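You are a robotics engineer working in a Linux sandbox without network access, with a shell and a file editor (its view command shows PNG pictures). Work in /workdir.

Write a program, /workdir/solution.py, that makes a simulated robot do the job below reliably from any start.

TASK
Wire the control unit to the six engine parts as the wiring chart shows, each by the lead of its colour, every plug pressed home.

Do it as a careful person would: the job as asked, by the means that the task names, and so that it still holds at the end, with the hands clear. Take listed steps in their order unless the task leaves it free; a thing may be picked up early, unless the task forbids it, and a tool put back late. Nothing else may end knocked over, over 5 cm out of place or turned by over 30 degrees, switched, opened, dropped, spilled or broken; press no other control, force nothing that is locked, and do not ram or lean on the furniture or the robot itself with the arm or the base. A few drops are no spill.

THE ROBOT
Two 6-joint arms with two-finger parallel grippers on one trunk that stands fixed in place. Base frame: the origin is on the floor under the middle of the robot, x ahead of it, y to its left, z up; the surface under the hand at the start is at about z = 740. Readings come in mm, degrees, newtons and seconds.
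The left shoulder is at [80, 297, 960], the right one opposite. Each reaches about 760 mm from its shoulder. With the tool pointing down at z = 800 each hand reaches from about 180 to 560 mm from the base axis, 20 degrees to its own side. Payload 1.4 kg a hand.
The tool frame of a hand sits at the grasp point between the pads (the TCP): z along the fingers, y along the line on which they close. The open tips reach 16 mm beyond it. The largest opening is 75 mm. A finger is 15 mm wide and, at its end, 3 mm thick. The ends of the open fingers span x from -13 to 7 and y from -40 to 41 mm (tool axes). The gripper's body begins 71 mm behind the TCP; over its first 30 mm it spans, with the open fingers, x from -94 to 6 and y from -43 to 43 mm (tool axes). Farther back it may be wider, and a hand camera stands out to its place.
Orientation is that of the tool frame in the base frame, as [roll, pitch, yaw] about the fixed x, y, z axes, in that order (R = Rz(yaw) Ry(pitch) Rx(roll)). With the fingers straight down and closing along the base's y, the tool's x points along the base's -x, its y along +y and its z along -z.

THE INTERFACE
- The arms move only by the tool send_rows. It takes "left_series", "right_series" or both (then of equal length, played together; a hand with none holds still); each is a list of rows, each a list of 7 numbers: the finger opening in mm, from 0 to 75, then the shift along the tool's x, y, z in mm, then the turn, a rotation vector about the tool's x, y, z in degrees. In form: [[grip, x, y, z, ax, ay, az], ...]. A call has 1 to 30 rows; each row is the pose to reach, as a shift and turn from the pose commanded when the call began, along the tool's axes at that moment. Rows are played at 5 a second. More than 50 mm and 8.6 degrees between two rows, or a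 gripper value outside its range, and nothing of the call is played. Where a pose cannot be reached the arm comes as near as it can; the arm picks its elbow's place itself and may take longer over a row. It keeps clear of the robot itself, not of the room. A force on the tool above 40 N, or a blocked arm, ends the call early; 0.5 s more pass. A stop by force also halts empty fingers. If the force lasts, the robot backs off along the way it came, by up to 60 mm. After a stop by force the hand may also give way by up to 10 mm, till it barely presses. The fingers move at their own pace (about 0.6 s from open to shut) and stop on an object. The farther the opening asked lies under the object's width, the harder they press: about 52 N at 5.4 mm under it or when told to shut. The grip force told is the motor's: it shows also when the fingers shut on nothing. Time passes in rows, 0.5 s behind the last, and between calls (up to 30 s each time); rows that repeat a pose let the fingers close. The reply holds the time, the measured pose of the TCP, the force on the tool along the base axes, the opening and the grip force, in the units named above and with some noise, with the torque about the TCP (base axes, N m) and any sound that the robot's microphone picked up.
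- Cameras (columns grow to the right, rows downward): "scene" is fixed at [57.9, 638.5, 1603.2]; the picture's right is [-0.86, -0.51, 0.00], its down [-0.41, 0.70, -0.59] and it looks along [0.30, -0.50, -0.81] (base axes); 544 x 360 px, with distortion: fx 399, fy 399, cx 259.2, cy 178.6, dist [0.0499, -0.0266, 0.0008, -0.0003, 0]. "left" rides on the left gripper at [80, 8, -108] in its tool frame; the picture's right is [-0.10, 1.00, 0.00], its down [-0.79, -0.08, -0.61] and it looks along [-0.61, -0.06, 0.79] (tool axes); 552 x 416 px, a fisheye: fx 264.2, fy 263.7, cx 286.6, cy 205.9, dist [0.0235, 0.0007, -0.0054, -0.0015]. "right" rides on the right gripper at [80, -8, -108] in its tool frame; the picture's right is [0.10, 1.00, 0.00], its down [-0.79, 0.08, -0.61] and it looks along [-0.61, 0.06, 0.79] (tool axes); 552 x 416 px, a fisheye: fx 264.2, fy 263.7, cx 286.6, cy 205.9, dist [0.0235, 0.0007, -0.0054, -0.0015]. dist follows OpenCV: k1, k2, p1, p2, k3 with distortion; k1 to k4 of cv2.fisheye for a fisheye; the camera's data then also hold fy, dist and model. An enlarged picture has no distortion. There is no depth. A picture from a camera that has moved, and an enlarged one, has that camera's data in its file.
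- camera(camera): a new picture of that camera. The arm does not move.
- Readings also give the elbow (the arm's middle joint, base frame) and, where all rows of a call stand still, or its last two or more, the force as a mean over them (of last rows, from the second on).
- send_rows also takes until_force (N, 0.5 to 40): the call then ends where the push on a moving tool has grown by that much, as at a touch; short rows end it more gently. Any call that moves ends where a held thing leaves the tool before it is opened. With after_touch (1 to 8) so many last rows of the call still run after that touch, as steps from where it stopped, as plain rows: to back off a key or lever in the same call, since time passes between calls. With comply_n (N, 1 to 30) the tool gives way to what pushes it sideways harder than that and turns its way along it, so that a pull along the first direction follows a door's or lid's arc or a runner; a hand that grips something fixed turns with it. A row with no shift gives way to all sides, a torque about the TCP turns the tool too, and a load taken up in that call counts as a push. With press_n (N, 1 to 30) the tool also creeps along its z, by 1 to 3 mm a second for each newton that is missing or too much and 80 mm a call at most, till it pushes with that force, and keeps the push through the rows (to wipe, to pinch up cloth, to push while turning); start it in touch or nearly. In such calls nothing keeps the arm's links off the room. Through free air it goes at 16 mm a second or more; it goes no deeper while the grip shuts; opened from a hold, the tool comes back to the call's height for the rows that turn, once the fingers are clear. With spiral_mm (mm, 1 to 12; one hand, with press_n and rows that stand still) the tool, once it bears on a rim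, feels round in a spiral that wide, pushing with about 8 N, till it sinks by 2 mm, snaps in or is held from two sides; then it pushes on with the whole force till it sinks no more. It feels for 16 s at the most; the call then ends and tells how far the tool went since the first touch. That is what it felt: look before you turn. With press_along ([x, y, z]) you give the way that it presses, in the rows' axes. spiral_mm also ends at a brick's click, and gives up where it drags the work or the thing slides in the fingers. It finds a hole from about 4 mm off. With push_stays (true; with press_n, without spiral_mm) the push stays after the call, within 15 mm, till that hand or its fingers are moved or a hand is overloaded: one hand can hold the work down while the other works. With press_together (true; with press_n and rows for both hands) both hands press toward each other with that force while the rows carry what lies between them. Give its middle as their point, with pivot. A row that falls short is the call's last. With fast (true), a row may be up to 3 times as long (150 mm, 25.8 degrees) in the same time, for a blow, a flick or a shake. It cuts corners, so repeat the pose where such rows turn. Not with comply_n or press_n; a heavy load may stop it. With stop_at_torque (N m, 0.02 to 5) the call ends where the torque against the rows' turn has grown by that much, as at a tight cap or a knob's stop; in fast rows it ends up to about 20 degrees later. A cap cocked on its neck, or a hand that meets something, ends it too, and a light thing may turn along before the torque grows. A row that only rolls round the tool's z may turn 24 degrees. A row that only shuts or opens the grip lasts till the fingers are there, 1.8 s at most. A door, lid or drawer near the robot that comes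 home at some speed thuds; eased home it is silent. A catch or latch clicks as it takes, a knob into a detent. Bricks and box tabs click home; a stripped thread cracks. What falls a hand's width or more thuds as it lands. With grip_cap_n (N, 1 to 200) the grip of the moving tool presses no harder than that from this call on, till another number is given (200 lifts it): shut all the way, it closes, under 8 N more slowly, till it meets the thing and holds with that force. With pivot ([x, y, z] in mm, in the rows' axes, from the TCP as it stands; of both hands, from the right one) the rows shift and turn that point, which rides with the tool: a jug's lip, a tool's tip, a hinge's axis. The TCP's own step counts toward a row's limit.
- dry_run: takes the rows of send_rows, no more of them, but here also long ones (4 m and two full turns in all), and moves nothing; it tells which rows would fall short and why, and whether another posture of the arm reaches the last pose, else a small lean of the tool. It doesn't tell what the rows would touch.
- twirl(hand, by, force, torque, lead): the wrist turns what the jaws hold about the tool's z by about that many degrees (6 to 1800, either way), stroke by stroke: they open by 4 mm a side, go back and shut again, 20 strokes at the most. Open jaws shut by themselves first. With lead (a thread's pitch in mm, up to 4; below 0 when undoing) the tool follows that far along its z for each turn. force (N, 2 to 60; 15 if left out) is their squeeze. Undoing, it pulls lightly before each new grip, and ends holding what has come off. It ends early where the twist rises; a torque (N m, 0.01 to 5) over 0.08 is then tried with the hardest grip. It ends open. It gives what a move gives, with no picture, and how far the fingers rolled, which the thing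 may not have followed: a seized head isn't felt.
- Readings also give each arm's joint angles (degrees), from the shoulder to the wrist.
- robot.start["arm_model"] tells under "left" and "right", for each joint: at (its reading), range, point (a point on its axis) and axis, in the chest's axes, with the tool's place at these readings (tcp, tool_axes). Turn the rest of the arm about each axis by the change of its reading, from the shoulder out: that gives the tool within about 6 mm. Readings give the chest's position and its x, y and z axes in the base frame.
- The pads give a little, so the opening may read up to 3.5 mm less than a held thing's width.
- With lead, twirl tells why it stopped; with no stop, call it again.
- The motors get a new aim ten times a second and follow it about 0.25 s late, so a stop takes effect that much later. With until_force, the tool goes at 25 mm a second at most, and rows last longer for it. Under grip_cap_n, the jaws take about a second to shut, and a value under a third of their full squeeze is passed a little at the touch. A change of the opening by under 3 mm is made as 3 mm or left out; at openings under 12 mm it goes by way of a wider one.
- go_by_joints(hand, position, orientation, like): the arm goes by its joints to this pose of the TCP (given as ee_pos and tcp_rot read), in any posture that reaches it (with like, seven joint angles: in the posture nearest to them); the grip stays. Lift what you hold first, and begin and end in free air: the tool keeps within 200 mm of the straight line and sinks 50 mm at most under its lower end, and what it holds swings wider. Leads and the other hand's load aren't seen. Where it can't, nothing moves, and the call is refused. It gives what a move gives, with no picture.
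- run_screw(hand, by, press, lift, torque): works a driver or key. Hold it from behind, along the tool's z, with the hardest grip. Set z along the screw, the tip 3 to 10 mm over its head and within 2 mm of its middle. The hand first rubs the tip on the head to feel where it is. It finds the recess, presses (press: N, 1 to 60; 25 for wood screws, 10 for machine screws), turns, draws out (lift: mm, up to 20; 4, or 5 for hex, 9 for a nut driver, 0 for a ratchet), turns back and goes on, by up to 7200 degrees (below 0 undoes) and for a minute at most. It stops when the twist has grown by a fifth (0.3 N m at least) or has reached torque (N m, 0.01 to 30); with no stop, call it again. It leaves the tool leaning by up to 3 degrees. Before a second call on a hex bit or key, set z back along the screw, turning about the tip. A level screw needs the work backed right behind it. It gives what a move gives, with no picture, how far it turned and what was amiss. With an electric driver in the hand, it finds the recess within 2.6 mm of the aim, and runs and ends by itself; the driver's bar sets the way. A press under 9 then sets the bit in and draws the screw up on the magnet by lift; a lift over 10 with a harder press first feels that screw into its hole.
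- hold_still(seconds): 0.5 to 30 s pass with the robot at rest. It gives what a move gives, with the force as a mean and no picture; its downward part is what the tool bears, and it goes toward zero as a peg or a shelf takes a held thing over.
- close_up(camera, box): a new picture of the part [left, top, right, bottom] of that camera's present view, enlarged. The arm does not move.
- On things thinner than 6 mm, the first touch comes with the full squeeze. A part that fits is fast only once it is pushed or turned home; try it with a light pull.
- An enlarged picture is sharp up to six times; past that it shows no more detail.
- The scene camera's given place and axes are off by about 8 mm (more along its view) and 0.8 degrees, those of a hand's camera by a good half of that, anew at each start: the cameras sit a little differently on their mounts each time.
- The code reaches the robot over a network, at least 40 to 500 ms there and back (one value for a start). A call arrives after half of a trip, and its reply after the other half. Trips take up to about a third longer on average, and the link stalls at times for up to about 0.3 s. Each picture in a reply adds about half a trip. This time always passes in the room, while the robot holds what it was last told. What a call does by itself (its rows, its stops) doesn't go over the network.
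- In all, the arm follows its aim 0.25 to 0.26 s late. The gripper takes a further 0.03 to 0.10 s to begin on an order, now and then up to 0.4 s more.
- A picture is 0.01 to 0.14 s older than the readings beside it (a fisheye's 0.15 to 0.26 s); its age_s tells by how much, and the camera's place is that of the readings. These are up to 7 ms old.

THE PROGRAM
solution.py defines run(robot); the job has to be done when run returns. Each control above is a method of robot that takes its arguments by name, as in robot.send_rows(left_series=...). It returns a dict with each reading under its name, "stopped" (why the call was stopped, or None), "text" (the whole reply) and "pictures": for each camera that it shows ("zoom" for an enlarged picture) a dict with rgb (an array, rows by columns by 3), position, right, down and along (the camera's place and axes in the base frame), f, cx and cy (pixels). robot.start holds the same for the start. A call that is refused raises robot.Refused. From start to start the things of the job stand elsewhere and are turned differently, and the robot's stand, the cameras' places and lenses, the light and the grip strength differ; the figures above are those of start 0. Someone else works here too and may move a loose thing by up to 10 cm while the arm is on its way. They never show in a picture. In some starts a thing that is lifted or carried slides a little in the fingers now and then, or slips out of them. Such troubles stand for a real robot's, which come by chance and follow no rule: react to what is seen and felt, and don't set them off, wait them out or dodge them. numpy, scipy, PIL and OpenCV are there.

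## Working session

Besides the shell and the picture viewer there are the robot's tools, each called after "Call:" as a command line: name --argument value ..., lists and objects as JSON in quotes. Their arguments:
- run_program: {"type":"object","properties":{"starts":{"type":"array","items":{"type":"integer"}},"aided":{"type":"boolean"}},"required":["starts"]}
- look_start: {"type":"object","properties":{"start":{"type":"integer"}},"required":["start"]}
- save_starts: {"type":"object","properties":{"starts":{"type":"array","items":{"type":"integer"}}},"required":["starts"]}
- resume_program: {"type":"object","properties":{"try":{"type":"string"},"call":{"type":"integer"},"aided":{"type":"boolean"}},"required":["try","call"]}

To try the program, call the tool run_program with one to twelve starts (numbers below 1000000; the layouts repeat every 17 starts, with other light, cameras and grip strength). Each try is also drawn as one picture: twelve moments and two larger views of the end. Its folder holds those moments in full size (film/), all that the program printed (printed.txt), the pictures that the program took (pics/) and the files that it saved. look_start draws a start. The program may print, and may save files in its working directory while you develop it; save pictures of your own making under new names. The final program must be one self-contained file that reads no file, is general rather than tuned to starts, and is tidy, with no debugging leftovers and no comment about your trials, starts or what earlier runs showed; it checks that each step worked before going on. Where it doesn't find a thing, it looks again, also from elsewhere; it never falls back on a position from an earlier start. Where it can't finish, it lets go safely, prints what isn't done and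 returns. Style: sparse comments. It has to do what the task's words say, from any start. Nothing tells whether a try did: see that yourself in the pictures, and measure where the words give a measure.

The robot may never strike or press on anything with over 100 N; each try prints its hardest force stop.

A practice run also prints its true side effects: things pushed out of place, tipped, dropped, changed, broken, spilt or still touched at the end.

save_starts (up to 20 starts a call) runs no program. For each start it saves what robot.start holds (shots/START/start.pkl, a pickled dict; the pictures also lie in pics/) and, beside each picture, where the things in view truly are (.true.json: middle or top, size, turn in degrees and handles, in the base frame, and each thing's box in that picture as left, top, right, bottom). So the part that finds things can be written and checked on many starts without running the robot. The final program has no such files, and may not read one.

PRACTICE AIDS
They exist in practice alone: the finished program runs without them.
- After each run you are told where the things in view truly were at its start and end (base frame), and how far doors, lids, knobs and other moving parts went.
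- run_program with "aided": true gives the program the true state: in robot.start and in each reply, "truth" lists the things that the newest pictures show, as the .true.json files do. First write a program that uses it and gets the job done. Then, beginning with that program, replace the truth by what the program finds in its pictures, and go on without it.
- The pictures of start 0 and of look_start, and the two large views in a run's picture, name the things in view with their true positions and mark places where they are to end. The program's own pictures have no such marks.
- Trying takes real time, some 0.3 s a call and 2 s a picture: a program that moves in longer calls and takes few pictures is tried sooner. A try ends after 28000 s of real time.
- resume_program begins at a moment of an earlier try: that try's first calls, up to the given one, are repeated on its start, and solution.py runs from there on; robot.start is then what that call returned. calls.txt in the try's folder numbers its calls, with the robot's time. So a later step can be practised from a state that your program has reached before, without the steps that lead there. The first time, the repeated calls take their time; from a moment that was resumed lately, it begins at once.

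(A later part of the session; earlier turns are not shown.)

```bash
        return total.max() / (body.sum() + 1.3 * dark.sum()), shifted(T, step)


def lying(position, heading, on_edge=False):
    return frame(turn(Z * heading) @ turn(X * on_edge * np.pi / 2), (*position[:2], TABLE + (10 if on_edge else 7)))


def on_table(camera, rays, height):
    lines = rays @ camera[:3, :3].T
    return camera[:3, 3] + lines * ((TABLE + height - camera[2, 3]) / np.minimum(lines[..., 2:], -.02))


def match_lying(view, point, colour, reach, headings=np.arange(24) * 15 * DEG, half=42., count=70):
    """The best fit of a plug on the table near a point: its score and pose."""
    camera = view.pose
    patch = Patch(view, apply(inv(camera), point), colour, half, count)

    def attempt(position, heading, on_edge, reach):
        score, T = patch.match(inv(camera) @ lying(position, heading, on_edge), reach)
        return score - .03 * on_edge, on_table(camera, T[:3, 3], 10 if on_edge else 7), heading, on_edge

    best = max((attempt(point, h, e, reach) for h in headings for e in (False, True)), key=lambda fit: fit[0])
    best = max((attempt(best[1], best[2] + d * DEG, e, 2) for d in (-8, -4, 0, 4, 8) for e in (False, True)),
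               key=lambda fit: fit[0])
    return best[0], lying(*best[1:])


def fit_plug(view, T, colour, spread, reaches=(14, 9, 6, 4, 3, 2), seated=False):
    """Refines a plug's pose (camera frame) in an enlarged picture."""
    return fit_edges(view, T, lambda pose: plug_edges(view, pose, seated), spread, reaches, colour)


E
cat > src/e_arm.py <<'E'
# ---------------------------------------------------------------- arms

JOINTS = [0, 1, 3, 4, 5, 6]
FRICTION = np.array([.25, .8, .8, .6, .45, .45]) * DEG


def about(axis, angle):
    c, s = np.cos(angle), np.sin(angle)
    return np.array((((1, 0, 0), (0, c, -s), (0, s, c)), ((c, 0, s), (0, 1, 0), (-s, 0, c)), ((c, -s, 0), (s, c, 0), (0, 0, 1)))[axis])


class Arm:
    """One arm: its kinematics, what is known of its errors, and its motion.

    Joint angles are the motors' readings; poses are true ones unless named otherwise."""

    def __init__(self, robot, name):
        self.robot, self.name = robot, name
        self.side = 1 if name == 'left' else -1
        model = robot.start['arm_model'][name]
        points = np.array(model['point'])[JOINTS] + robot.start['chest position']
        self.signs = np.array([-self.side, 1, 1, 1, -self.side, -self.side])
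        self.zero = np.array([0, 0, 0, 0, 90, 0])
        self.limits = np.sort(self.angles(np.array(model['range']).T), 0)
        q = self.angles(model['at'])
        self.base = np.r_[points[0, :2], points[1, 2]]
        self.offset = norm(points[1] - self.base)
        self.upper, self.fore = norm(np.diff(points[1:4], axis=0))
        self.crook = q[1] + q[2] - np.arccos((points[3, 2] - points[2, 2]) / self.fore)
        self.link = (points[4] - points[3]) @ about(2, q[0]) @ about(1, q[1:4].sum()) @ Z
        self.reach = np.zeros(3)
        wrist = self.forward(q)
        self.reach = apply(inv(wrist), np.add(model['tcp'], robot.start['chest position'])) * (1, 0, 1)
        self.errors = np.zeros(18)
        self.gain = np.ones(3)
        self.read(robot.start)
        self.aim = self.q.copy()
        self.grip = self.width
        self.given_mount = inv(self.forward(self.q)) @ View(robot.start['pictures'][name], self).reported

    def angles(self, degrees):
        return (np.asarray(degrees, float)[..., JOINTS] - self.zero) * self.signs * DEG

    def chain(self, q):
        """The tool's pose and each joint's point and axis."""
        R = about(2, q[0])
        shoulder = self.base + R[:, 0] * self.offset
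        elbow = shoulder + R @ about(1, q[1])[:, 2] * self.upper
        pitch = elbow + R @ about(1, q[1] + q[2] - self.crook)[:, 2] * self.fore
        link = R @ about(1, q[1] + q[2] + q[3])
        wrist = pitch + link[:, 2] * self.link
        tool = link @ about(0, q[4]) @ about(2, q[5])
        return (frame(tool, wrist + tool @ self.reach), np.array([self.base, shoulder, elbow, pitch, wrist, wrist]),
                np.array([Z, R[:, 1], R[:, 1], R[:, 1], link[:, 0], tool[:, 2]]))

    def forward(self, q):
        return self.chain(q)[0]

    def jacobian(self, q, point):
        _, points, axes = self.chain(q)
        return np.r_[np.cross(axes, point - points).T, axes.T]

    def inverse(self, T):
        wrist = T[:3, 3] - T[:3, :3] @ self.reach - self.base
        azimuth = np.arctan2(wrist[1], wrist[0])
        M = about(2, -azimuth) @ T[:3, :3]
        pitch = np.arctan2(M[0, 2], M[2, 2]) % (2 * np.pi)
        out = np.hypot(*wrist[:2]) - self.offset - self.link * np.sin(pitch)
        up = wrist[2] - self.link * np.cos(pitch)
        cosine = (out ** 2 + up ** 2 - self.upper ** 2 - self.fore ** 2) / (2 * self.upper * self.fore)
        bend = np.arccos(np.clip(cosine, -1, 1))
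        lift = np.arctan2(out, up) - np.arctan2(self.fore * np.sin(bend), self.upper + self.fore * np.cos(bend))
        elbow = bend + self.crook
        return np.array([azimuth, lift, elbow, pitch - lift - elbow, -np.arcsin(np.clip(M[1, 2], -1, 1)),
                         np.arctan2(M[1, 0], M[1, 1])])

    def room(self, q):
        """The least angle left to a joint's limit or to a stretched elbow."""
        return min((q - self.limits[0]).min(), (self.limits[1] - q).min(), q[2] - self.crook - 14 * DEG)

    def loads(self, q):
        T, points, axes = self.chain(q)
        lever = T[:3, 3] - T[:3, :3] @ self.reach / 2 - points
        return (axes[:, 1] * lever[:, 0] - axes[:, 0] * lever[:, 1]) / 400

    def bent(self, q):
        return self.errors[:6] + self.errors[6:12] * self.loads(q)

    def true_pose(self, q):
        return self.forward(q + self.bent(q))

    def solve(self, T):
        q = self.inverse(T)
        return q - self.bent(q - self.bent(q))

    @property
    def pose(self):
        return self.true_pose(self.q)

    @property
    def mount(self):
        return frame(turn(self.errors[15:]) @ self.given_mount[:3, :3], self.given_mount[:3, 3] + self.errors[12:15])

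    def read(self, reply):
        turned = Rotation.from_euler('xyz', reply[self.name + '_tcp_rot'], degrees=True).as_matrix()
        self.q = self.inverse(frame(turned, reply[self.name + '_ee_pos']))
        self.width = reply[self.name + '_width']
        self.force = np.array(reply[self.name + '_force'])

    def play(self, aims, grip=None, **options):
        """Commands these joint angles, one a row."""
        self.grip = self.grip if grip is None else grip
        for first in range(0, len(aims), 30):
            part, start = aims[first:first + 30], self.forward(self.aim)
            rows = [[float(v) for v in (self.grip, *difference(start, self.forward(q)) / (1, 1, 1, DEG, DEG, DEG))] for q in part]
            reply = self.robot.send_rows(**{self.name + '_series': rows}, **options)
            self.read(reply)
            self.aim = part[-1].copy()
            if reply['stopped'] or 'out of reach' in reply['text']:
                self.aim = self.q.copy()
                raise Trouble(f'the {self.name} arm stopped short: {reply["stopped"] or "out of reach"}')
        return reply

    def steps(self, start, end, pace=1.):
        """Joint angles from start to end, close enough together to be rows."""
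        move = difference(self.forward(start), self.forward(end))
        count = int(max(norm(move[:3]) / 32, norm(move[3:]) / (6 * DEG), np.abs(end - start).max() / (6 * DEG)) / pace) + 1
        return [start + (end - start) * k / count for k in range(1, count + 1)]

    def look(self):
        return View(self.robot.camera(camera=self.name)['pictures'][self.name], self)

    def zoom(self, point, half):
        """An enlarged picture of what lies within half (mm) of a point in the camera frame."""
        u, v = self.lens.project(np.asarray(point, float))
        reach = max(half * self.lens.f[0] / norm(point), 44)
        width, height = self.lens.size
        u, v = np.clip(u, reach, width - reach), np.clip(v, reach, height - reach)
        box = [int(round(value)) for value in (u - reach, v - reach, u + reach, v + reach)]
        return View(self.robot.close_up(camera=self.name, box=box)['pictures']['zoom'], self)


class Calibration:
    """The bench's place and both arms' errors, from every sight of the bench so far."""

    ARM_SPREAD = np.r_[[2 * DEG] * 6, [.7 * DEG] * 6, [5.] * 3, [.5 * DEG] * 3]
    PLAY = .15 * DEG

    def __init__(self, arms):
        self.arms, self.sights, self.fingers = arms, [], {}
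        self.bench = None

    def add(self, view, T, information):
        if self.bench is None:
            seen = view.pose @ T
            self.bench = frame(turn(Z * heading_of(seen)), (*seen[:2, 3], TABLE + SOCKET_HEIGHT))
        self.sights.append((view.arm, view.q, T, np.linalg.inv(information + 1e-6 * np.eye(6))))
        self.update(4 if len(self.sights) < 10 else 1)

    def update(self, rounds):
        spread = np.r_[1e3, 1e3, 1, 1, self.ARM_SPREAD, self.ARM_SPREAD]
        for _ in range(rounds):
            state = np.r_[0, 0, self.bench[2, 3] - TABLE - SOCKET_HEIGHT, 0, self.arms[0].errors, self.arms[1].errors]
            A, b = np.diag(1 / spread ** 2), -state / spread ** 2
            for arm, offset in self.fingers.items():
                i = 16 + 18 * self.arms.index(arm) + np.arange(3)
                A[i, i] += 1 / .3 ** 2
                b[i] += (offset - state[i]) / .3 ** 2
            for arm, q, T, covariance in self.sights:
                tool = arm.true_pose(q)
                camera = tool @ arm.mount
                seen = camera @ T
                back = np.kron(np.eye(2), seen[:3, :3].T)
                joints = back @ arm.jacobian(q + arm.bent(q), seen[:3, 3])
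                axes = tool[:3, :3].T
                mount = back @ np.block([[axes.T, np.cross(axes, seen[:3, 3] - camera[:3, 3]).T], [np.zeros((3, 3)), axes.T]])
                J = np.zeros((6, len(spread)))
                J[:, :4] = -back[:, [0, 1, 2, 5]]
                i = 4 + 18 * self.arms.index(arm)
                J[:, i:i + 18] = np.c_[joints, joints * arm.loads(q), mount]
                weight = np.linalg.inv(2 * covariance + self.PLAY ** 2 * joints @ joints.T)
                r = difference(seen, self.bench)
                weight /= 1 + r @ weight @ r / 30 * (len(self.sights) > 8)
                A += J.T @ weight @ J
                b += J.T @ weight @ r
            step = np.linalg.solve(A, b)
            self.bench = frame(turn(Z * step[3]) @ self.bench[:3, :3], self.bench[:3, 3] + step[:3])
            for i, arm in enumerate(self.arms):
                arm.errors = arm.errors + step[4 + 18 * i:22 + 18 * i]


E
sed -i "s/        self.given_mount = inv(self.forward(self.q)) @ View(robot.start\['pictures'\]\[name\], self).reported/        self.lens = View(robot.start['pictures'][name], self)\n        self.given_mount = inv(self.forward(self.q)) @ self.lens.reported/" src/e_arm.py
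cat > dev.py <<'E'
import glob,pickle,json,os,sys,time
for _f in sorted(glob.glob('/workdir/src/[a-y]_*.py')): exec(compile(open(_f).read(),_f,'exec'))
np.set_printoptions(suppress=True,linewidth=200,precision=2)
from mont import mont
class Fake:
    def __init__(s,start): s.start=start
def start_of(n): return pickle.load(open(f'/workdir/shots/{n}/start.pkl','rb'))
def draw(view,pts,col=(255,0,255),im=None,r=18):
    if im is None: im=np.clip(view.rgb[...,::-1],0,255).astype(np.uint8).copy()
    for u in view.project(pts):
        if np.abs(u).max()<3000: cv2.circle(im,(int(u[0]*16),int(u[1]*16)),r,col,-1,cv2.LINE_AA,4)
    return im
def eul(T): return Rotation.from_matrix(T[:3,:3]).as_euler('xyz',degrees=True)
def label(im,t):
    im=im[::-1,::-1].copy(); cv2.putText(im,str(t),(4,18),0,.6,(0,255,255),2); return im
E
cat > t1.py <<'E'
from dev import *
ims=[]
for s in (0,16):
    log=pickle.load(open(f'runs/005_start{s}/log.pkl','rb')); rb=Fake(start_of(s)); arms={h:Arm(rb,h) for h in('left','right')}; cal=Calibration(list(arms.values()))
    a=arms['left']; print(a.offset,a.upper,a.fore,a.crook/DEG,a.link,a.reach,a.limits/DEG)
    first=set()
    for i,e in enumerate(log):
        a=arms[e['hand']]; a.read(e['read']); v=View(e['pic'],a); t=time.time()
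        if i%13==0: print('  q',(a.q-a.angles(e['read'][a.name+'_joint angles']))/DEG)
        if a not in first: r=search_bench(v); first.add(a); pred=r[0]
        else: pred=inv(v.pose)@cal.bench; r=fit_bench(v,pred,slack=8)
        T,inf,sh=r; near=apply(inv(T),[0,0,190.])
        print(i,a.name,'zoom' if v.k is None else 'wide',round(sh,2),apply(T,near)-apply(pred,near),difference(pred,T)[3:]/DEG,round(time.time()-t,2)) if s==0 or sh<.6 else None
        if sh>.4: cal.add(v,T,inf)
        if i in (0,22,36) and s==16:
            im=draw(v,apply(T,bench_edges(v,T,[])[:,:3]),r=12)
            uv=np.stack(np.meshgrid(np.arange(552),np.arange(416)),-1); m=v.sees(v.rays(uv)*400,0); im[~m]=im[~m]//2+np.uint8([0,60,0])
            ims.append(im)
    print(cal.bench[:3,3],eul(cal.bench))
    for a in arms.values(): print(a.errors[:12]/DEG,a.errors[12:15],a.errors[15:]/DEG)
mont(ims,'v/m.png',3)
E
python3 t1.py
```

```text
19.991248085099645 263.9948105550563 252.2599651153547 13.751002876837441 73.98963275446442 [ 44.06  -0.   166.29] [[-173.  -88.    2.  -88.  -88. -118.]
 [ 148.  118.  175.   88.   88.  118.]]
  q [-0.01 -0.06 -0.06  0.06  0.02  0.02]
0 left wide 0.42 [0. 0. 0.] [0. 0. 0.] 1.65
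1 left zoom 0.52 [ 4.75 -1.9   7.95] [-0.22 -0.03 -0.5 ] 0.08
2 left wide 0.38 [-2.87 -3.94  1.66] [-0.36  0.91 -1.75] 0.12
3 left zoom 0.98 [ 2.6  -2.82 -1.89] [-1.44  0.58 -5.19] 0.08
4 left wide 0.47 [-6.32 -2.48 -5.27] [-0.57  0.65 -1.93] 0.12
5 left zoom 0.98 [-3.07 -0.08 -5.74] [-0.74  0.24 -2.92] 0.09
6 left wide 0.84 [-6.11 -2.07 -7.13] [-0.55  0.54 -2.34] 0.13
7 left zoom 0.98 [-4.41 -1.43 -4.07] [-0.24  0.18 -1.62] 0.1
8 left wide 0.84 [-4.72 -4.61 -5.68] [-0.12  0.57 -1.52] 0.12
9 left zoom 0.94 [-3.41 -2.51 -4.09] [-0.02  0.14 -1.02] 0.1
10 left wide 0.75 [1.26 1.3  0.31] [-0.12 -0.21  0.04] 0.13
11 left zoom 0.96 [1.47 0.82 2.57] [-0.1   0.12 -0.03] 0.1
12 left wide 0.76 [0.9  1.15 0.09] [-0.04 -0.08 -0.05] 0.14
  q [-0.03  0.02 -0.09  0.13  0.02  0.07]
13 left zoom 0.97 [1.4  1.3  0.82] [-0.1   0.19 -0.12] 0.11
14 left wide 0.74 [1.8  0.89 0.06] [-0.25 -0.1  -0.29] 0.14
15 left zoom 0.96 [1.72 1.   1.03] [-0.08  0.16 -0.07] 0.1
16 left wide 0.7 [ 1.8  -0.03 -0.46] [-0.3  -0.15 -0.3 ] 0.12
17 left zoom 0.96 [1.38 0.25 0.61] [-0.14  0.15 -0.16] 0.08
18 left wide 0.71 [ 0.97 -0.38  0.49] [-0.21  0.24 -0.32] 0.11
19 left zoom 0.96 [0.66 0.08 0.68] [-0.05  0.06 -0.06] 0.08
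20 left wide 0.84 [-1.09 -0.26 -0.47] [ 0.21  0.11 -0.11] 0.1
21 left zoom 0.95 [-0.62  0.16  0.01] [ 0.24  0.17 -0.1 ] 0.09
22 left wide 0.73 [-1.2   0.15  0.96] [-0.31  0.83 -0.59] 0.12
23 left zoom 0.97 [-1.29  0.4   0.57] [-0.27 -0.05 -0.25] 0.11
24 left wide 0.75 [-0.63 -0.46 -0.12] [0.15 0.53 0.22] 0.13
25 left zoom 0.99 [ 0.09  0.22 -0.07] [ 0.13  0.17 -0.13] 0.11
  q [-0.01 -0.04 -0.01  0.09  0.03  0.05]
26 right wide 0.24 [0. 0. 0.] [0. 0. 0.] 1.42
27 right zoom 0.36 [-4.6  -1.21  3.34] [ 0.02 -0.23 -0.02] 0.06
28 right wide 0.21 [ 2.45  6.66 -2.19] [ 0.82  0.32 -0.06] 0.09
29 right zoom 0.1 [-1.01 -0.52  1.81] [0.23 0.27 0.3 ] 0.07
30 right wide 0.19 [-6.08  6.84  0.22] [ 1.2   0.13 -0.54] 0.11
31 right zoom 0.15 [-5.73  4.01  2.57] [ 0.76 -0.32 -0.4 ] 0.09
32 right wide 0.15 [0.67 7.64 0.47] [ 0.91 -0.22  0.09] 0.13
33 right zoom 0.1 [-5.45  4.29  2.35] [ 0.17 -0.01 -0.32] 0.09
34 right wide 0.17 [-5.16  5.47  2.73] [-0.61 -0.05 -1.34] 0.13
35 right zoom 0.08 [0.38 6.95 2.9 ] [ 0.17 -0.06  0.25] 0.11
36 right wide 0.15 [-5.37  0.98  2.89] [-0.15 -0.27 -0.9 ] 0.14
37 right zoom 0.08 [ 6.03  1.64 -1.09] [ 0.29 -0.27 -0.28] 0.1
38 right wide 0.14 [3.96 3.23 1.82] [1.06 0.23 1.27] 0.13
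  q [ 0.02 -0.01 -0.   -0.02 -0.06 -0.06]
39 right zoom 0.1 [-2.2   3.41  0.45] [ 0.04 -0.11 -0.28] 0.1
40 right wide 0.19 [-0.73  3.18  2.94] [-0.03  0.64 -0.32] 0.12
41 right zoom 0.12 [-5.56  2.41 -0.62] [-0.29  0.15  0.26] 0.08
42 right wide 0.21 [ 1.19  1.84 -8.19] [-0.26  0.32 -1.21] 0.1
43 right zoom 0.16 [ 2.35  5.1  -0.67] [ 0.16 -0.07  0.01] 0.07
44 right wide 0.39 [-5.87  1.49 10.57] [1.59 0.27 0.11] 0.08
45 right zoom 0.29 [-6.05  5.17  0.  ] [ 1.3   0.37 -0.67] 0.06
46 right wide 0.37 [-5.61  5.52  1.04] [ 2.26  0.33 -0.38] 0.09
47 right zoom 0.18 [1.24 6.14 0.33] [ 0.39  0.38 -0.67] 0.08
48 right wide 0.19 [-9.03  3.15  3.49] [-0.39 -0.23  0.2 ] 0.1
49 right zoom 0.11 [ 2.88  6.41 -0.71] [-0.84 -0.11 -0.05] 0.09
50 right wide 0.21 [-6.69  7.93  2.44] [ 0.9  -0.19 -0.95] 0.12
51 right zoom 0.13 [-5.25  6.77 -2.28] [ 1.07  0.21 -0.11] 0.1
[500.58 164.67 781.84] [0.   0.   3.43]
[ 3.39 -0.59  0.83 -1.34  0.25 -0.88  0.    0.52 -0.02  0.09  0.32  0.  ] [-2.24 -0.12  5.49] [ 0.23 -0.02 -0.06]
[0. 0. 0. 0. 0. 0. 0. 0. 0. 0. 0. 0.] [0. 0. 0.] [0. 0. 0.]
19.958206332233367 264.0351681121286 252.20765254052063 13.748986566721229 74.01053946846945 [ 43.93  -0.   166.23] [[-173.  -88.    2.  -88.  -88. -118.]
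 [ 148.  118.  175.   88.   88.  118.]]
  q [ 0.03  0.06 -0.08  0.08  0.11  0.1 ]
0 left wide 0.39 [0. 0. 0.] [0. 0. 0.] 1.78Traceback (most recent call last):
  File "/workdir/t1.py", line 11, in <module>
    else: pred=inv(v.pose)@cal.bench; r=fit_bench(v,pred,slack=8)
               ~~~~~~~~~~~^~~~~~~~~~
ValueError: matmul: Input operand 1 does not have enough dimensions (has 0, gufunc core with signature (n?,k),(k,m?)->(n?,m?) requires 1)
```

View /workdir/v/m.png

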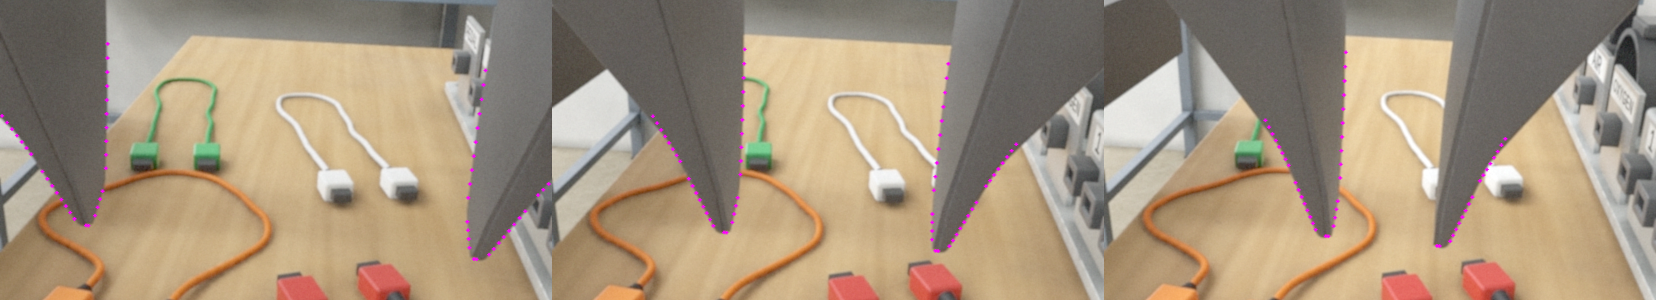

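```bash
cd /workdir; ls; ls src runs; wc -l src/*.py; cat src/a_base.py
```

```text
ba.pkl
dev.py
mont.py
old
pics
runs
shots
solution.py
src
start0
t1.py
v
runs:
002_start1
003_start0
005_start0
005_start16
006_start0

src:
a_base.py
b_view.py
c_bench.py
d_plug.py
e_arm.py
  131 src/a_base.py
  219 src/b_view.py
   95 src/c_bench.py
  107 src/d_plug.py
  192 src/e_arm.py
  744 total
"""Wires the control unit to the six engine parts, one plug at a time.

Lengths are in mm and angles in radians. The bench frame has its origin in the
middle of the row of socket mouths, x into the sockets and z up. A plug's frame
has its origin in the middle of its body, x along its nose and y across its width.
"""
import cv2
import numpy as np
from scipy.ndimage import gaussian_filter1d
from scipy.spatial import ConvexHull
from scipy.spatial.transform import Rotation

DEG = np.pi / 180
TABLE = 740.
SOCKET_HEIGHT = 42.
SOCKETS = {'PEDAL': 362., 'AIR': 266., 'OXYGEN': 176., '1': 100., '2': 60., '3': 20., '4': -20.,
           '5': -60., '6': -100., 'CRANK': -176., 'COIL': -258., 'THROTTLE': -362.}
CHART = {'blue': ('1', 'AIR'), 'red': ('2', 'PEDAL'), 'yellow': ('3', 'CRANK'),
         'green': ('4', 'OXYGEN'), 'orange': ('5', 'THROTTLE'), 'white': ('6', 'COIL')}
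BODY = np.array([12., 10., 7.])
NOSE_TIP = 22.
WOOD = np.array([170., 125., 72.])
X, Y, Z = np.eye(3)


class Trouble(Exception):
    """A step did not work; the caller looks again and retries."""


# ---------------------------------------------------------------- geometry

def norm(v, **kw):
    return np.linalg.norm(v, axis=-1, **kw)


def unit(v):
    return v / np.maximum(norm(v, keepdims=True), 1e-12)


def ramp(v, zero, one):
    return np.clip((v - zero) / (one - zero), 0, 1)


def wrap(angle):
    return (angle + np.pi) % (2 * np.pi) - np.pi


def turn(v):
    return cv2.Rodrigues(np.asarray(v, float))[0]


def turn_of(R):
    return Rotation.from_matrix(R).as_rotvec()


def frame(R=None, p=(0, 0, 0)):
    T = np.eye(4)
    T[:3, 3] = p
    if R is not None:
        T[:3, :3] = R
    return T


def inv(T):
    return frame(T[:3, :3].T, -T[:3, :3].T @ T[:3, 3])


def apply(T, P):
    return np.asarray(P, float) @ T[:3, :3].T + T[:3, 3]


def shifted(T, d):
    return frame(T[:3, :3], T[:3, 3] + d)


def nudged(T, x):
    return T @ frame(turn(x[3:]), x[:3])


def difference(A, B):
    """The shift and turn, in A's axes, that lead from A to B."""
    D = inv(A) @ B
    return np.r_[D[:3, 3], turn_of(D[:3, :3])]


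def heading_of(T):
    return np.arctan2(T[1, 0], T[0, 0])


def tool_axes(heading, tilt):
    """Fingers down, then swung forward by tilt; the camera trails behind."""
    return turn(Z * heading) @ turn(-Y * tilt) @ np.diag([-1., 1, -1])


def corners(lo, hi):
    return np.array([(x, y, z) for x in (lo[0], hi[0]) for y in (lo[1], hi[1]) for z in (lo[2], hi[2])], float)


def planes_of(points):
    return np.unique(ConvexHull(points).equations.round(6), axis=0)


def hidden(P, eye, planes, margin=0.):
    """Which points a convex solid hides from the eye."""
    start = planes[:, :3] @ eye + planes[:, 3] - margin
    rate = (P - eye) @ planes[:, :3].T
    t = -start / np.where(np.abs(rate) < 1e-9, 1e-9, rate)
    enter = np.where(rate < 0, t, 0).max(-1).clip(0)
    return enter < np.where(rate >= 0, t, 1).min(-1).clip(None, 1)


def box_distance(P, lo, hi):
    d = np.maximum(np.subtract(lo, P), np.subtract(P, hi))
    return norm(np.maximum(d, 0)) + np.minimum(d.max(-1), 0)


# Cuts through a finger: tool z, the x of its sloping edge, its thickness.
FINGER = [(16, -4.3, 3), (-3, -22, 6.2), (-20, -38, 10.5), (-45, -66, 20), (-62, -94, 26)]
CAMERA_BODY = ((62, -26, -140), (108, 26, -94))
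HAND_BODY = ((-96, -47, -250), (7, 47, -60))


def gripper_solids(width):
    solids = [corners(*HAND_BODY)]
    for side in (1, -1):
        for pair in zip(FINGER, FINGER[1:]):
            solids.append(np.array([(x, side * (width / 2 + y), z)
                                    for z, far, thick in pair for x in (7, far) for y in (0, thick)]))
    return solids
```

```bash
cd /workdir; cat src/b_view.py src/c_bench.py
```

```text
# ---------------------------------------------------------------- pictures

def sample(image, uv):
    flat = np.asarray(uv, np.float32).reshape(-1, 2)
    padded = np.concatenate([flat, np.zeros((-len(flat) % 1024, 2), np.float32)]).reshape(-1, 1024, 2)
    out = cv2.remap(image, padded, None, cv2.INTER_LINEAR, borderMode=cv2.BORDER_REPLICATE)
    return out.reshape((-1,) + image.shape[2:])[:len(flat)].reshape(np.shape(uv)[:-1] + image.shape[2:])


def chroma(rgb):
    logs = np.log(np.maximum(rgb, 0) + 8)
    return logs[..., 0] - logs[..., 1], logs[..., 1] - logs[..., 2]


def likeness(rgb, colour):
    """From 0 to 1, how well balanced pixels fit a colour."""
    a, b = chroma(rgb)
    lit = ramp(rgb.max(-1), 25, 50)
    if colour == 'red':
        return ramp(a - b, .15, .55) * ramp(a, .35, .6) * lit
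    if colour == 'orange':
        return ramp(a, .42, .58) * ramp(a - b, .4, .15) * ramp(rgb[..., 0], 80, 120)
    if colour == 'yellow':
        return ramp(b - 1.85 * a, .2, .45) * ramp(a, -.25, -.1) * ramp(b, .35, .55) * ramp(rgb[..., 0], 60, 100)
    if colour == 'green':
        return ramp(-a, .08, .35) * ramp(b, -.05, .1) * lit
    if colour == 'blue':
        return ramp(-a - b, .25, .55) * ramp(-b, .05, .25) * lit
    if colour == 'white':
        return ramp(np.hypot(a, b - .03), .36, .22) * ramp(rgb[..., 2], 95, 140)
    if colour == 'dark':
        return ramp(np.hypot(a, b), .5, .3) * ramp(rgb.mean(-1), 140, 100)
    return ramp(np.hypot(a - .3, (b - .53) * .6), .22, .13)


class View:
    """A hand camera's picture, with its lens and the state of the hand."""

    def __init__(self, picture, arm):
        self.f = np.array([picture['f'], picture.get('fy', picture['f'])], float)
        self.c = np.array([picture['cx'], picture['cy']], float)
        self.k = np.array(picture['dist']) if picture.get('model') == 'fisheye' else None
        self.size = np.array(picture['rgb'].shape[1::-1])
        u, _, vt = np.linalg.svd(np.array([picture['right'], picture['down'], picture['along']]).T)
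        self.reported = frame(u @ vt, picture['position'])
        self.arm, self.q, self.width = arm, arm.q.copy(), arm.width
        self.rgb = picture['rgb'].astype(np.float32) * arm.gain.astype(np.float32)
        small = self.rgb[::4, ::4]
        wood = (likeness(small, 'wood') > .8) & (small[..., 0] > 50)
        if wood.mean() > .06:
            self.rgb *= np.float32(np.clip(WOOD[0] / np.median(small[wood][:, 0]), .6, 1.6))
        self.gripper = [planes_of(solid) for solid in gripper_solids(self.width)]

    @property
    def pose(self):
        return self.arm.true_pose(self.q) @ self.arm.mount

    def distort(self, t):
        u = t * t
        return 1 + u * (self.k[0] + u * (self.k[1] + u * (self.k[2] + u * self.k[3])))

    def project(self, P):
        if self.k is None:
            return P[..., :2] / np.maximum(P[..., 2:], 1e-3) * self.f + self.c
        t = np.minimum(np.arctan2(norm(P[..., :2], keepdims=True), P[..., 2:]), 1.4)
        return unit(P[..., :2]) * t * self.distort(t) * self.f + self.c

    def rays(self, uv):
        p = (np.asarray(uv, float) - self.c) / self.f
        if self.k is None:
            return unit(np.concatenate([p, np.ones_like(p[..., :1])], -1))
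        r = t = np.minimum(norm(p, keepdims=True), 1.25)
        for _ in range(5):
            t = r / self.distort(t)
        return np.concatenate([unit(p) * np.sin(t), np.cos(t)], -1)

    def sees(self, P, margin=1.):
        """Which points (camera frame) lie in the picture and clear of the gripper."""
        uv = self.project(P)
        seen = (uv > 3).all(-1) & (uv < self.size - 4).all(-1) & (P[..., 2] > .52 * norm(P))
        if margin is not None:
            mount = self.arm.mount
            in_tool = apply(mount, P)
            for planes in self.gripper:
                seen &= ~hidden(in_tool, mount[:3, 3], planes, margin)
        return seen


# Edge samples are rows of ten: point, direction, outward side and kind.
DARK_INSIDE, LIGHT_INSIDE, METAL_INSIDE, PLUG_BODY, PLUG_DARK = range(5)


def line(a, b, outward, count, kind):
    a, b = np.asarray(a, float), np.asarray(b, float)
    rows = np.empty((count, 10))
    rows[:, :3] = a + (np.arange(count)[:, None] + .5) / count * (b - a)
    rows[:, 3:] = (*unit(b - a), *outward, kind)
    return rows


def rectangle(x, y, z, width, height, counts, kind):
    w, h = width / 2, height / 2
    return np.vstack([line((x, y - w + .8, z + s * h), (x, y + w - .8, z + s * h), s * Z, counts[0], kind) for s in (1, -1)]
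                     + [line((x, y + s * w, z - h + .8), (x, y + s * w, z + h - .8), s * Y, counts[1], kind) for s in (1, -1)])


def outline(middle, half, radius, eye, counts, kind):
    """The silhouette of a rounded box as seen from the eye."""
    rows, inner, axes = [np.empty((0, 10))], np.subtract(half, radius), np.eye(3)
    for a, b, c in ((0, 1, 2), (1, 2, 0), (2, 0, 1)):
        for sb, sc in ((1, 1), (1, -1), (-1, 1), (-1, -1)):
            edge = middle + sb * inner[b] * axes[b] + sc * inner[c] * axes[c]
            v = eye - edge
            if counts[a] and (v[b] * sb > radius) != (v[c] * sc > radius):
                reach = np.arccos(min(radius / np.hypot(v[b], v[c]), 1))
                angles = np.arctan2(v[c], v[b]) + np.array([reach, -reach])
                angle = angles[np.argmax(np.cos(angles) * sb + np.sin(angles) * sc)]
                n, d = np.cos(angle) * axes[b] + np.sin(angle) * axes[c], (inner[a] - .3) * axes[a]
                rows.append(line(edge + radius * n - d, edge + radius * n + d, n, counts[a], kind))
    return np.vstack(rows)


def edge_profiles(view, T, edges, reach, colour):
    """Each edge's place in the picture, its normal, and the edge strength along that normal."""
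    P, R = apply(T, edges[:, :3]), T[:3, :3]
    uv = view.project(P)
    along = unit(view.project(P + .2 * edges[:, 3:6] @ R.T) - uv)
    normal = along[:, ::-1] * [1, -1]
    normal *= np.sign(np.sum(normal * (view.project(P + .2 * edges[:, 6:9] @ R.T) - uv), 1, keepdims=True))
    steps = np.arange(-2 * reach - 6, 2 * reach + 7) / 2
    spread = np.array([-1., 0, 1])[:, None] * (1 if view.k is not None else 2)
    rgb = sample(view.rgb, uv[:, None, None] + steps[:, None, None] * normal[:, None, None]
                 + spread * along[:, None, None]).mean(2)
    slope = 2 * gaussian_filter1d(np.log(rgb + 60), 1.5, axis=1, order=1)
    kind = edges[:, 9, None]
    if colour is None:
        strength = np.select([kind == DARK_INSIDE, kind == LIGHT_INSIDE],
                             [slope.mean(2), -slope[..., 2]], 2 * (slope[..., 0] - slope[..., 2]))
    else:
        inside = np.where(kind == PLUG_BODY, likeness(rgb, colour), likeness(rgb, 'dark'))
        strength = norm(slope) * np.roll(inside, 5, 1) * (1 - .8 * np.roll(inside, -5, 1))
    return uv, normal, steps[6:-6], strength[:, 6:-6]


def fit_edges(view, T, edges_for, spread, reaches, colour=None, prior=None):
    """Refines a pose (camera frame) against a model's edges.

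    Returns the pose, the information on it and the share of edges that fit."""
    prior = T if prior is None else prior
    stiffness = np.diag(1 / np.square(spread))
    for reach in reaches:
        edges = edges_for(T)
        if len(edges) < 12:
            return T, np.zeros((6, 6)), 0.
        uv, normal, steps, strength = edge_profiles(view, T, edges, int(np.ceil(reach)) + 1, colour)
        rows = np.arange(len(edges))
        peak = 1 + (np.minimum(strength, .12 + .1 * strength) * np.exp(-.7 * (steps / reach) ** 2))[:, 1:-1].argmax(1)
        for _ in range(3):
            peak = np.clip(peak + np.argmax([strength[rows, peak + s] for s in (-1, 0, 1)], 0) - 1, 1, len(steps) - 2)
        a, b, c = (strength[rows, peak + s] for s in (-1, 0, 1))
        found = uv + normal * (steps[peak] + .5 * np.clip(.5 * (a - c) / np.minimum(a - 2 * b + c, -1e-9), -1, 1))[:, None]
        trust = ramp(b, .008, .03)

        def misfit(pose):
            return np.sum((view.project(apply(pose, edges[:, :3])) - found) * normal, 1)

        scale = max(reach / 3, .5)
        for _ in range(4):
            r = misfit(T)
            J = np.array([(misfit(nudged(T, e)) - r) / 1e-4 for e in np.eye(6) * 1e-4]).T
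            weight = trust / (1 + (r / scale) ** 2) ** 2 / (2 * scale) ** 2
            information = J.T @ (J * weight[:, None])
            T = nudged(T, np.linalg.solve(information + stiffness, stiffness @ difference(T, prior) - J.T @ (weight * r)))
    return T, information, float(np.mean((np.abs(misfit(T)) < 2 * scale) * trust))


def best_shift(view, T, edges, reach, colour=None):
    """Turns the line of sight so that the most edges fall on edges in the picture."""
    if len(edges) < 12:
        return T
    uv, normal, steps, strength = edge_profiles(view, T, edges, int(1.5 * reach) + 2, colour)
    strength = gaussian_filter1d(np.clip(strength, 0, .08), 1 + reach / 8, axis=1)
    grid = np.stack(np.meshgrid(*2 * [np.linspace(-reach, reach, 33)]), -1).reshape(-1, 2)
    index = np.rint(2 * (grid @ normal.T - steps[0])).astype(int)
    score = strength[np.arange(len(edges)), index].sum(1) * (1 - .1 * (norm(grid) / reach) ** 2)
    a, b = view.rays([uv.mean(0), uv.mean(0) + grid[score.argmax()]])
    return frame(turn(np.cross(a, b))) @ T


def finger_edges(width, eye):
    rows = []
    for s in (1, -1):
        y = s * width / 2
        rows += [line((7, y + s * 2.97, 15), (7, y + s * 6.02, -2), s * Y, 10, DARK_INSIDE),
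                 line((7, y + s * 6.42, -5), (7, y + s * 9.52, -18), s * Y, 6, DARK_INSIDE),
                 line((7, y + s * .5, 16), (7, y + s * 2, 16), Z, 6, DARK_INSIDE)]
        if s * eye[1] < width / 2 - 4:
            rows += [line((-5.25, y + s * .05, 15), (-24.7, y + s * .53, -6), -s * Y, 10, DARK_INSIDE),
                     line((5.5, y, 16), (-2.7, y, 16), -s * Y + .1 * Z, 4, DARK_INSIDE)]
    return np.vstack(rows)


def fit_fingers(view):
    """Where the camera sits in the tool frame, from a picture of the fingertips."""
    start = inv(view.arm.mount)

    def edges_for(T):
        edges = finger_edges(view.width, inv(T)[:3, 3])
        return edges[view.sees(apply(T, edges[:, :3]), None)]

    fits = []
    for depth in (0, -5, 5, -10, 10):
        T = shifted(start, Z * depth)
        T = shifted(start, best_shift(view, T, edges_for(T), 70)[:3, 3] - start[:3, 3])
        fits.append(fit_edges(view, T, edges_for, [8] * 3 + [.002] * 3, (12, 8, 5, 3, 2), prior=start))
    T, _, share = max(fits, key=lambda fit: fit[2])
    return inv(T)[:3, 3], share


# ---------------------------------------------------------------- the bench in pictures

PLUG_SOLID = planes_of(corners((-22, -10, -7), (12, 10, 7)))
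SOCKET_SOLID = planes_of(corners((0, -12, -9), (14, 12, 9)))
BENCH_EDGES = np.vstack(
    [rectangle(13.9, y, 21, 18.15, 16.15, (4, 4), LIGHT_INSIDE) if name.isdigit()
     else rectangle(13.8, y, 24, 64.15, 17.15, (10, 4), LIGHT_INSIDE) for name, y in SOCKETS.items()]
    + [line((8, -390, -40.5), (8, 390, -40.5), -Z, 70, METAL_INSIDE)])


def bench_edges(view, T, plugs):
    """The bench's visible edges; plugs are the poses (bench frame) of plugs in front of it."""
    eye = inv(T)[:3, 3]
    near = [y for y in SOCKETS.values() if norm(eye - Y * y) < 480]
    rows = [BENCH_EDGES]
    for y in near:
        rows.append(outline(np.array([7.93, y, 0]), (7.93, 12.15, 9.23), 3, eye, (3, 6, 4), DARK_INSIDE))
        if view.k is None:
            rows.append(rectangle(2.45, y, 0, 13.2, 7.2, (4, 2), DARK_INSIDE)[4:])
    edges = np.vstack(rows)
    sight = unit(eye - edges[:, :3])
    edges = edges[(norm(eye - edges[:, :3]) < 480) & (sight[:, 0] < -.3) & view.sees(apply(T, edges[:, :3]), 1.5)]
    seen = np.ones(len(edges), bool)
    for y in near:
        own = (edges[:, 9] == DARK_INSIDE) & (np.abs(edges[:, 1] - y) < 15)
        seen &= own | ~hidden(edges[:, :3] - Y * y, eye - Y * y, SOCKET_SOLID, .5)
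    for plug in plugs:
        seen &= ~hidden(apply(inv(plug), edges[:, :3]), apply(inv(plug), eye), PLUG_SOLID, 1.)
    return edges[seen]


def fit_bench(view, T, plugs=(), slack=6.):
    """Refines the bench's pose in the camera frame; slack is how far off it may be."""
    def edges_for(pose):
        return bench_edges(view, pose, plugs)

    edges = edges_for(T)
    if len(edges) < 30:
        return T, np.zeros((6, 6)), 0.
    middle = frame(p=np.median(edges[:, :3], 0))
    reach = slack * view.f[0] / np.percentile(norm(apply(T, edges[:, :3])), 30)
    start = best_shift(view, T, edges, reach)

    def centred(pose):
        rows = edges_for(pose @ inv(middle))
        rows[:, :3] -= middle[:3, 3]
        return rows

    reaches = (5, 4, 3, 2, 1.5) if view.k is not None else (10, 6, 4, 3, 2)
    pose, information, share = fit_edges(view, start @ middle, centred, [slack] * 3 + [slack / 250] * 3, reaches,
                                         prior=T @ middle)
    lever = np.eye(6)
    lever[:3, 3:] = np.cross(middle[:3, 3], np.eye(3))
    return pose @ inv(middle), lever.T @ information @ lever, share


def search_bench(view):
    """Finds the bench in a wide picture with no guess of where it stands."""
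    grey = np.log(cv2.GaussianBlur(view.rgb.mean(2), (0, 0), 1.5) + 20)
    dark = cv2.morphologyEx(grey, cv2.MORPH_BLACKHAT, np.ones((27, 27), np.uint8))
    dark = cv2.GaussianBlur(dark * likeness(cv2.GaussianBlur(view.rgb, (0, 0), 1.5), 'dark'), (0, 0), 3)
    rows, columns = np.nonzero((dark == cv2.dilate(dark, np.ones((13, 13), np.uint8))) & (dark > .2))
    camera, level = view.pose, TABLE + SOCKET_HEIGHT
    eye, rays = camera[:3, 3], view.rays(np.c_[columns, rows])
    lines = rays @ camera[:3, :3].T
    spots = eye + lines * ((level - eye[2]) / np.minimum(lines[:, 2], -.05))[:, None]
    keep = np.nonzero(view.sees(rays * 300, 4.) & (norm(spots - eye) < 700) & (spots[:, 0] > 350))[0]
    keep = keep[np.argsort(-dark[rows[keep], columns[keep]])][:30]
    ys = np.array(list(SOCKETS.values()))
    first, second = (index.ravel() for index in np.triu_indices(len(ys), 2))
    guesses = []
    for a in keep:
        for b in keep:
            if not 70 < spots[a, 1] - spots[b, 1] < 450 or abs(spots[a, 0] - spots[b, 0]) > 160:
                continue
            for ratio in np.linspace(.86, 1.16, 7):
                step = (spots[a] - eye) - (spots[b] - eye) * ratio
                scale = (ys[first] - ys[second]) / norm(step)
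                way = unit(step)
                for i in np.nonzero(np.abs(np.log(scale * ratio ** .5)) < .22)[0] if abs(way[2]) < .12 and way[1] > .85 else ():
                    inward = unit(np.cross(way, Z))
                    guesses.append(frame(np.c_[inward, way, np.cross(inward, way)],
                                         eye + (spots[a] - eye) * scale[i] - way * ys[first[i]] - 3 * inward))
    if not guesses:
        return None
    poses = inv(camera) @ np.array(guesses)
    mouths = np.c_[np.full(len(ys), 3.), ys, np.zeros(len(ys))]
    places = np.einsum('nij,kj->nki', poses[:, :3, :3], np.r_[mouths, mouths + (11, 20, 0), mouths + (11, 0, -24)])
    values = sample(np.minimum(dark, .5), view.project(places + poses[:, None, :3, 3])).reshape(len(poses), 3, -1)
    score = np.clip(values[:, 0] - values[:, 1:].mean(1), -.1, .3).sum(1)
    fits = [fit_bench(view, poses[i], slack=12) for i in np.argsort(-score)[:6]]
    T, _, _ = max(fits, key=lambda fit: fit[2])
    return fit_bench(view, T, slack=8)
```

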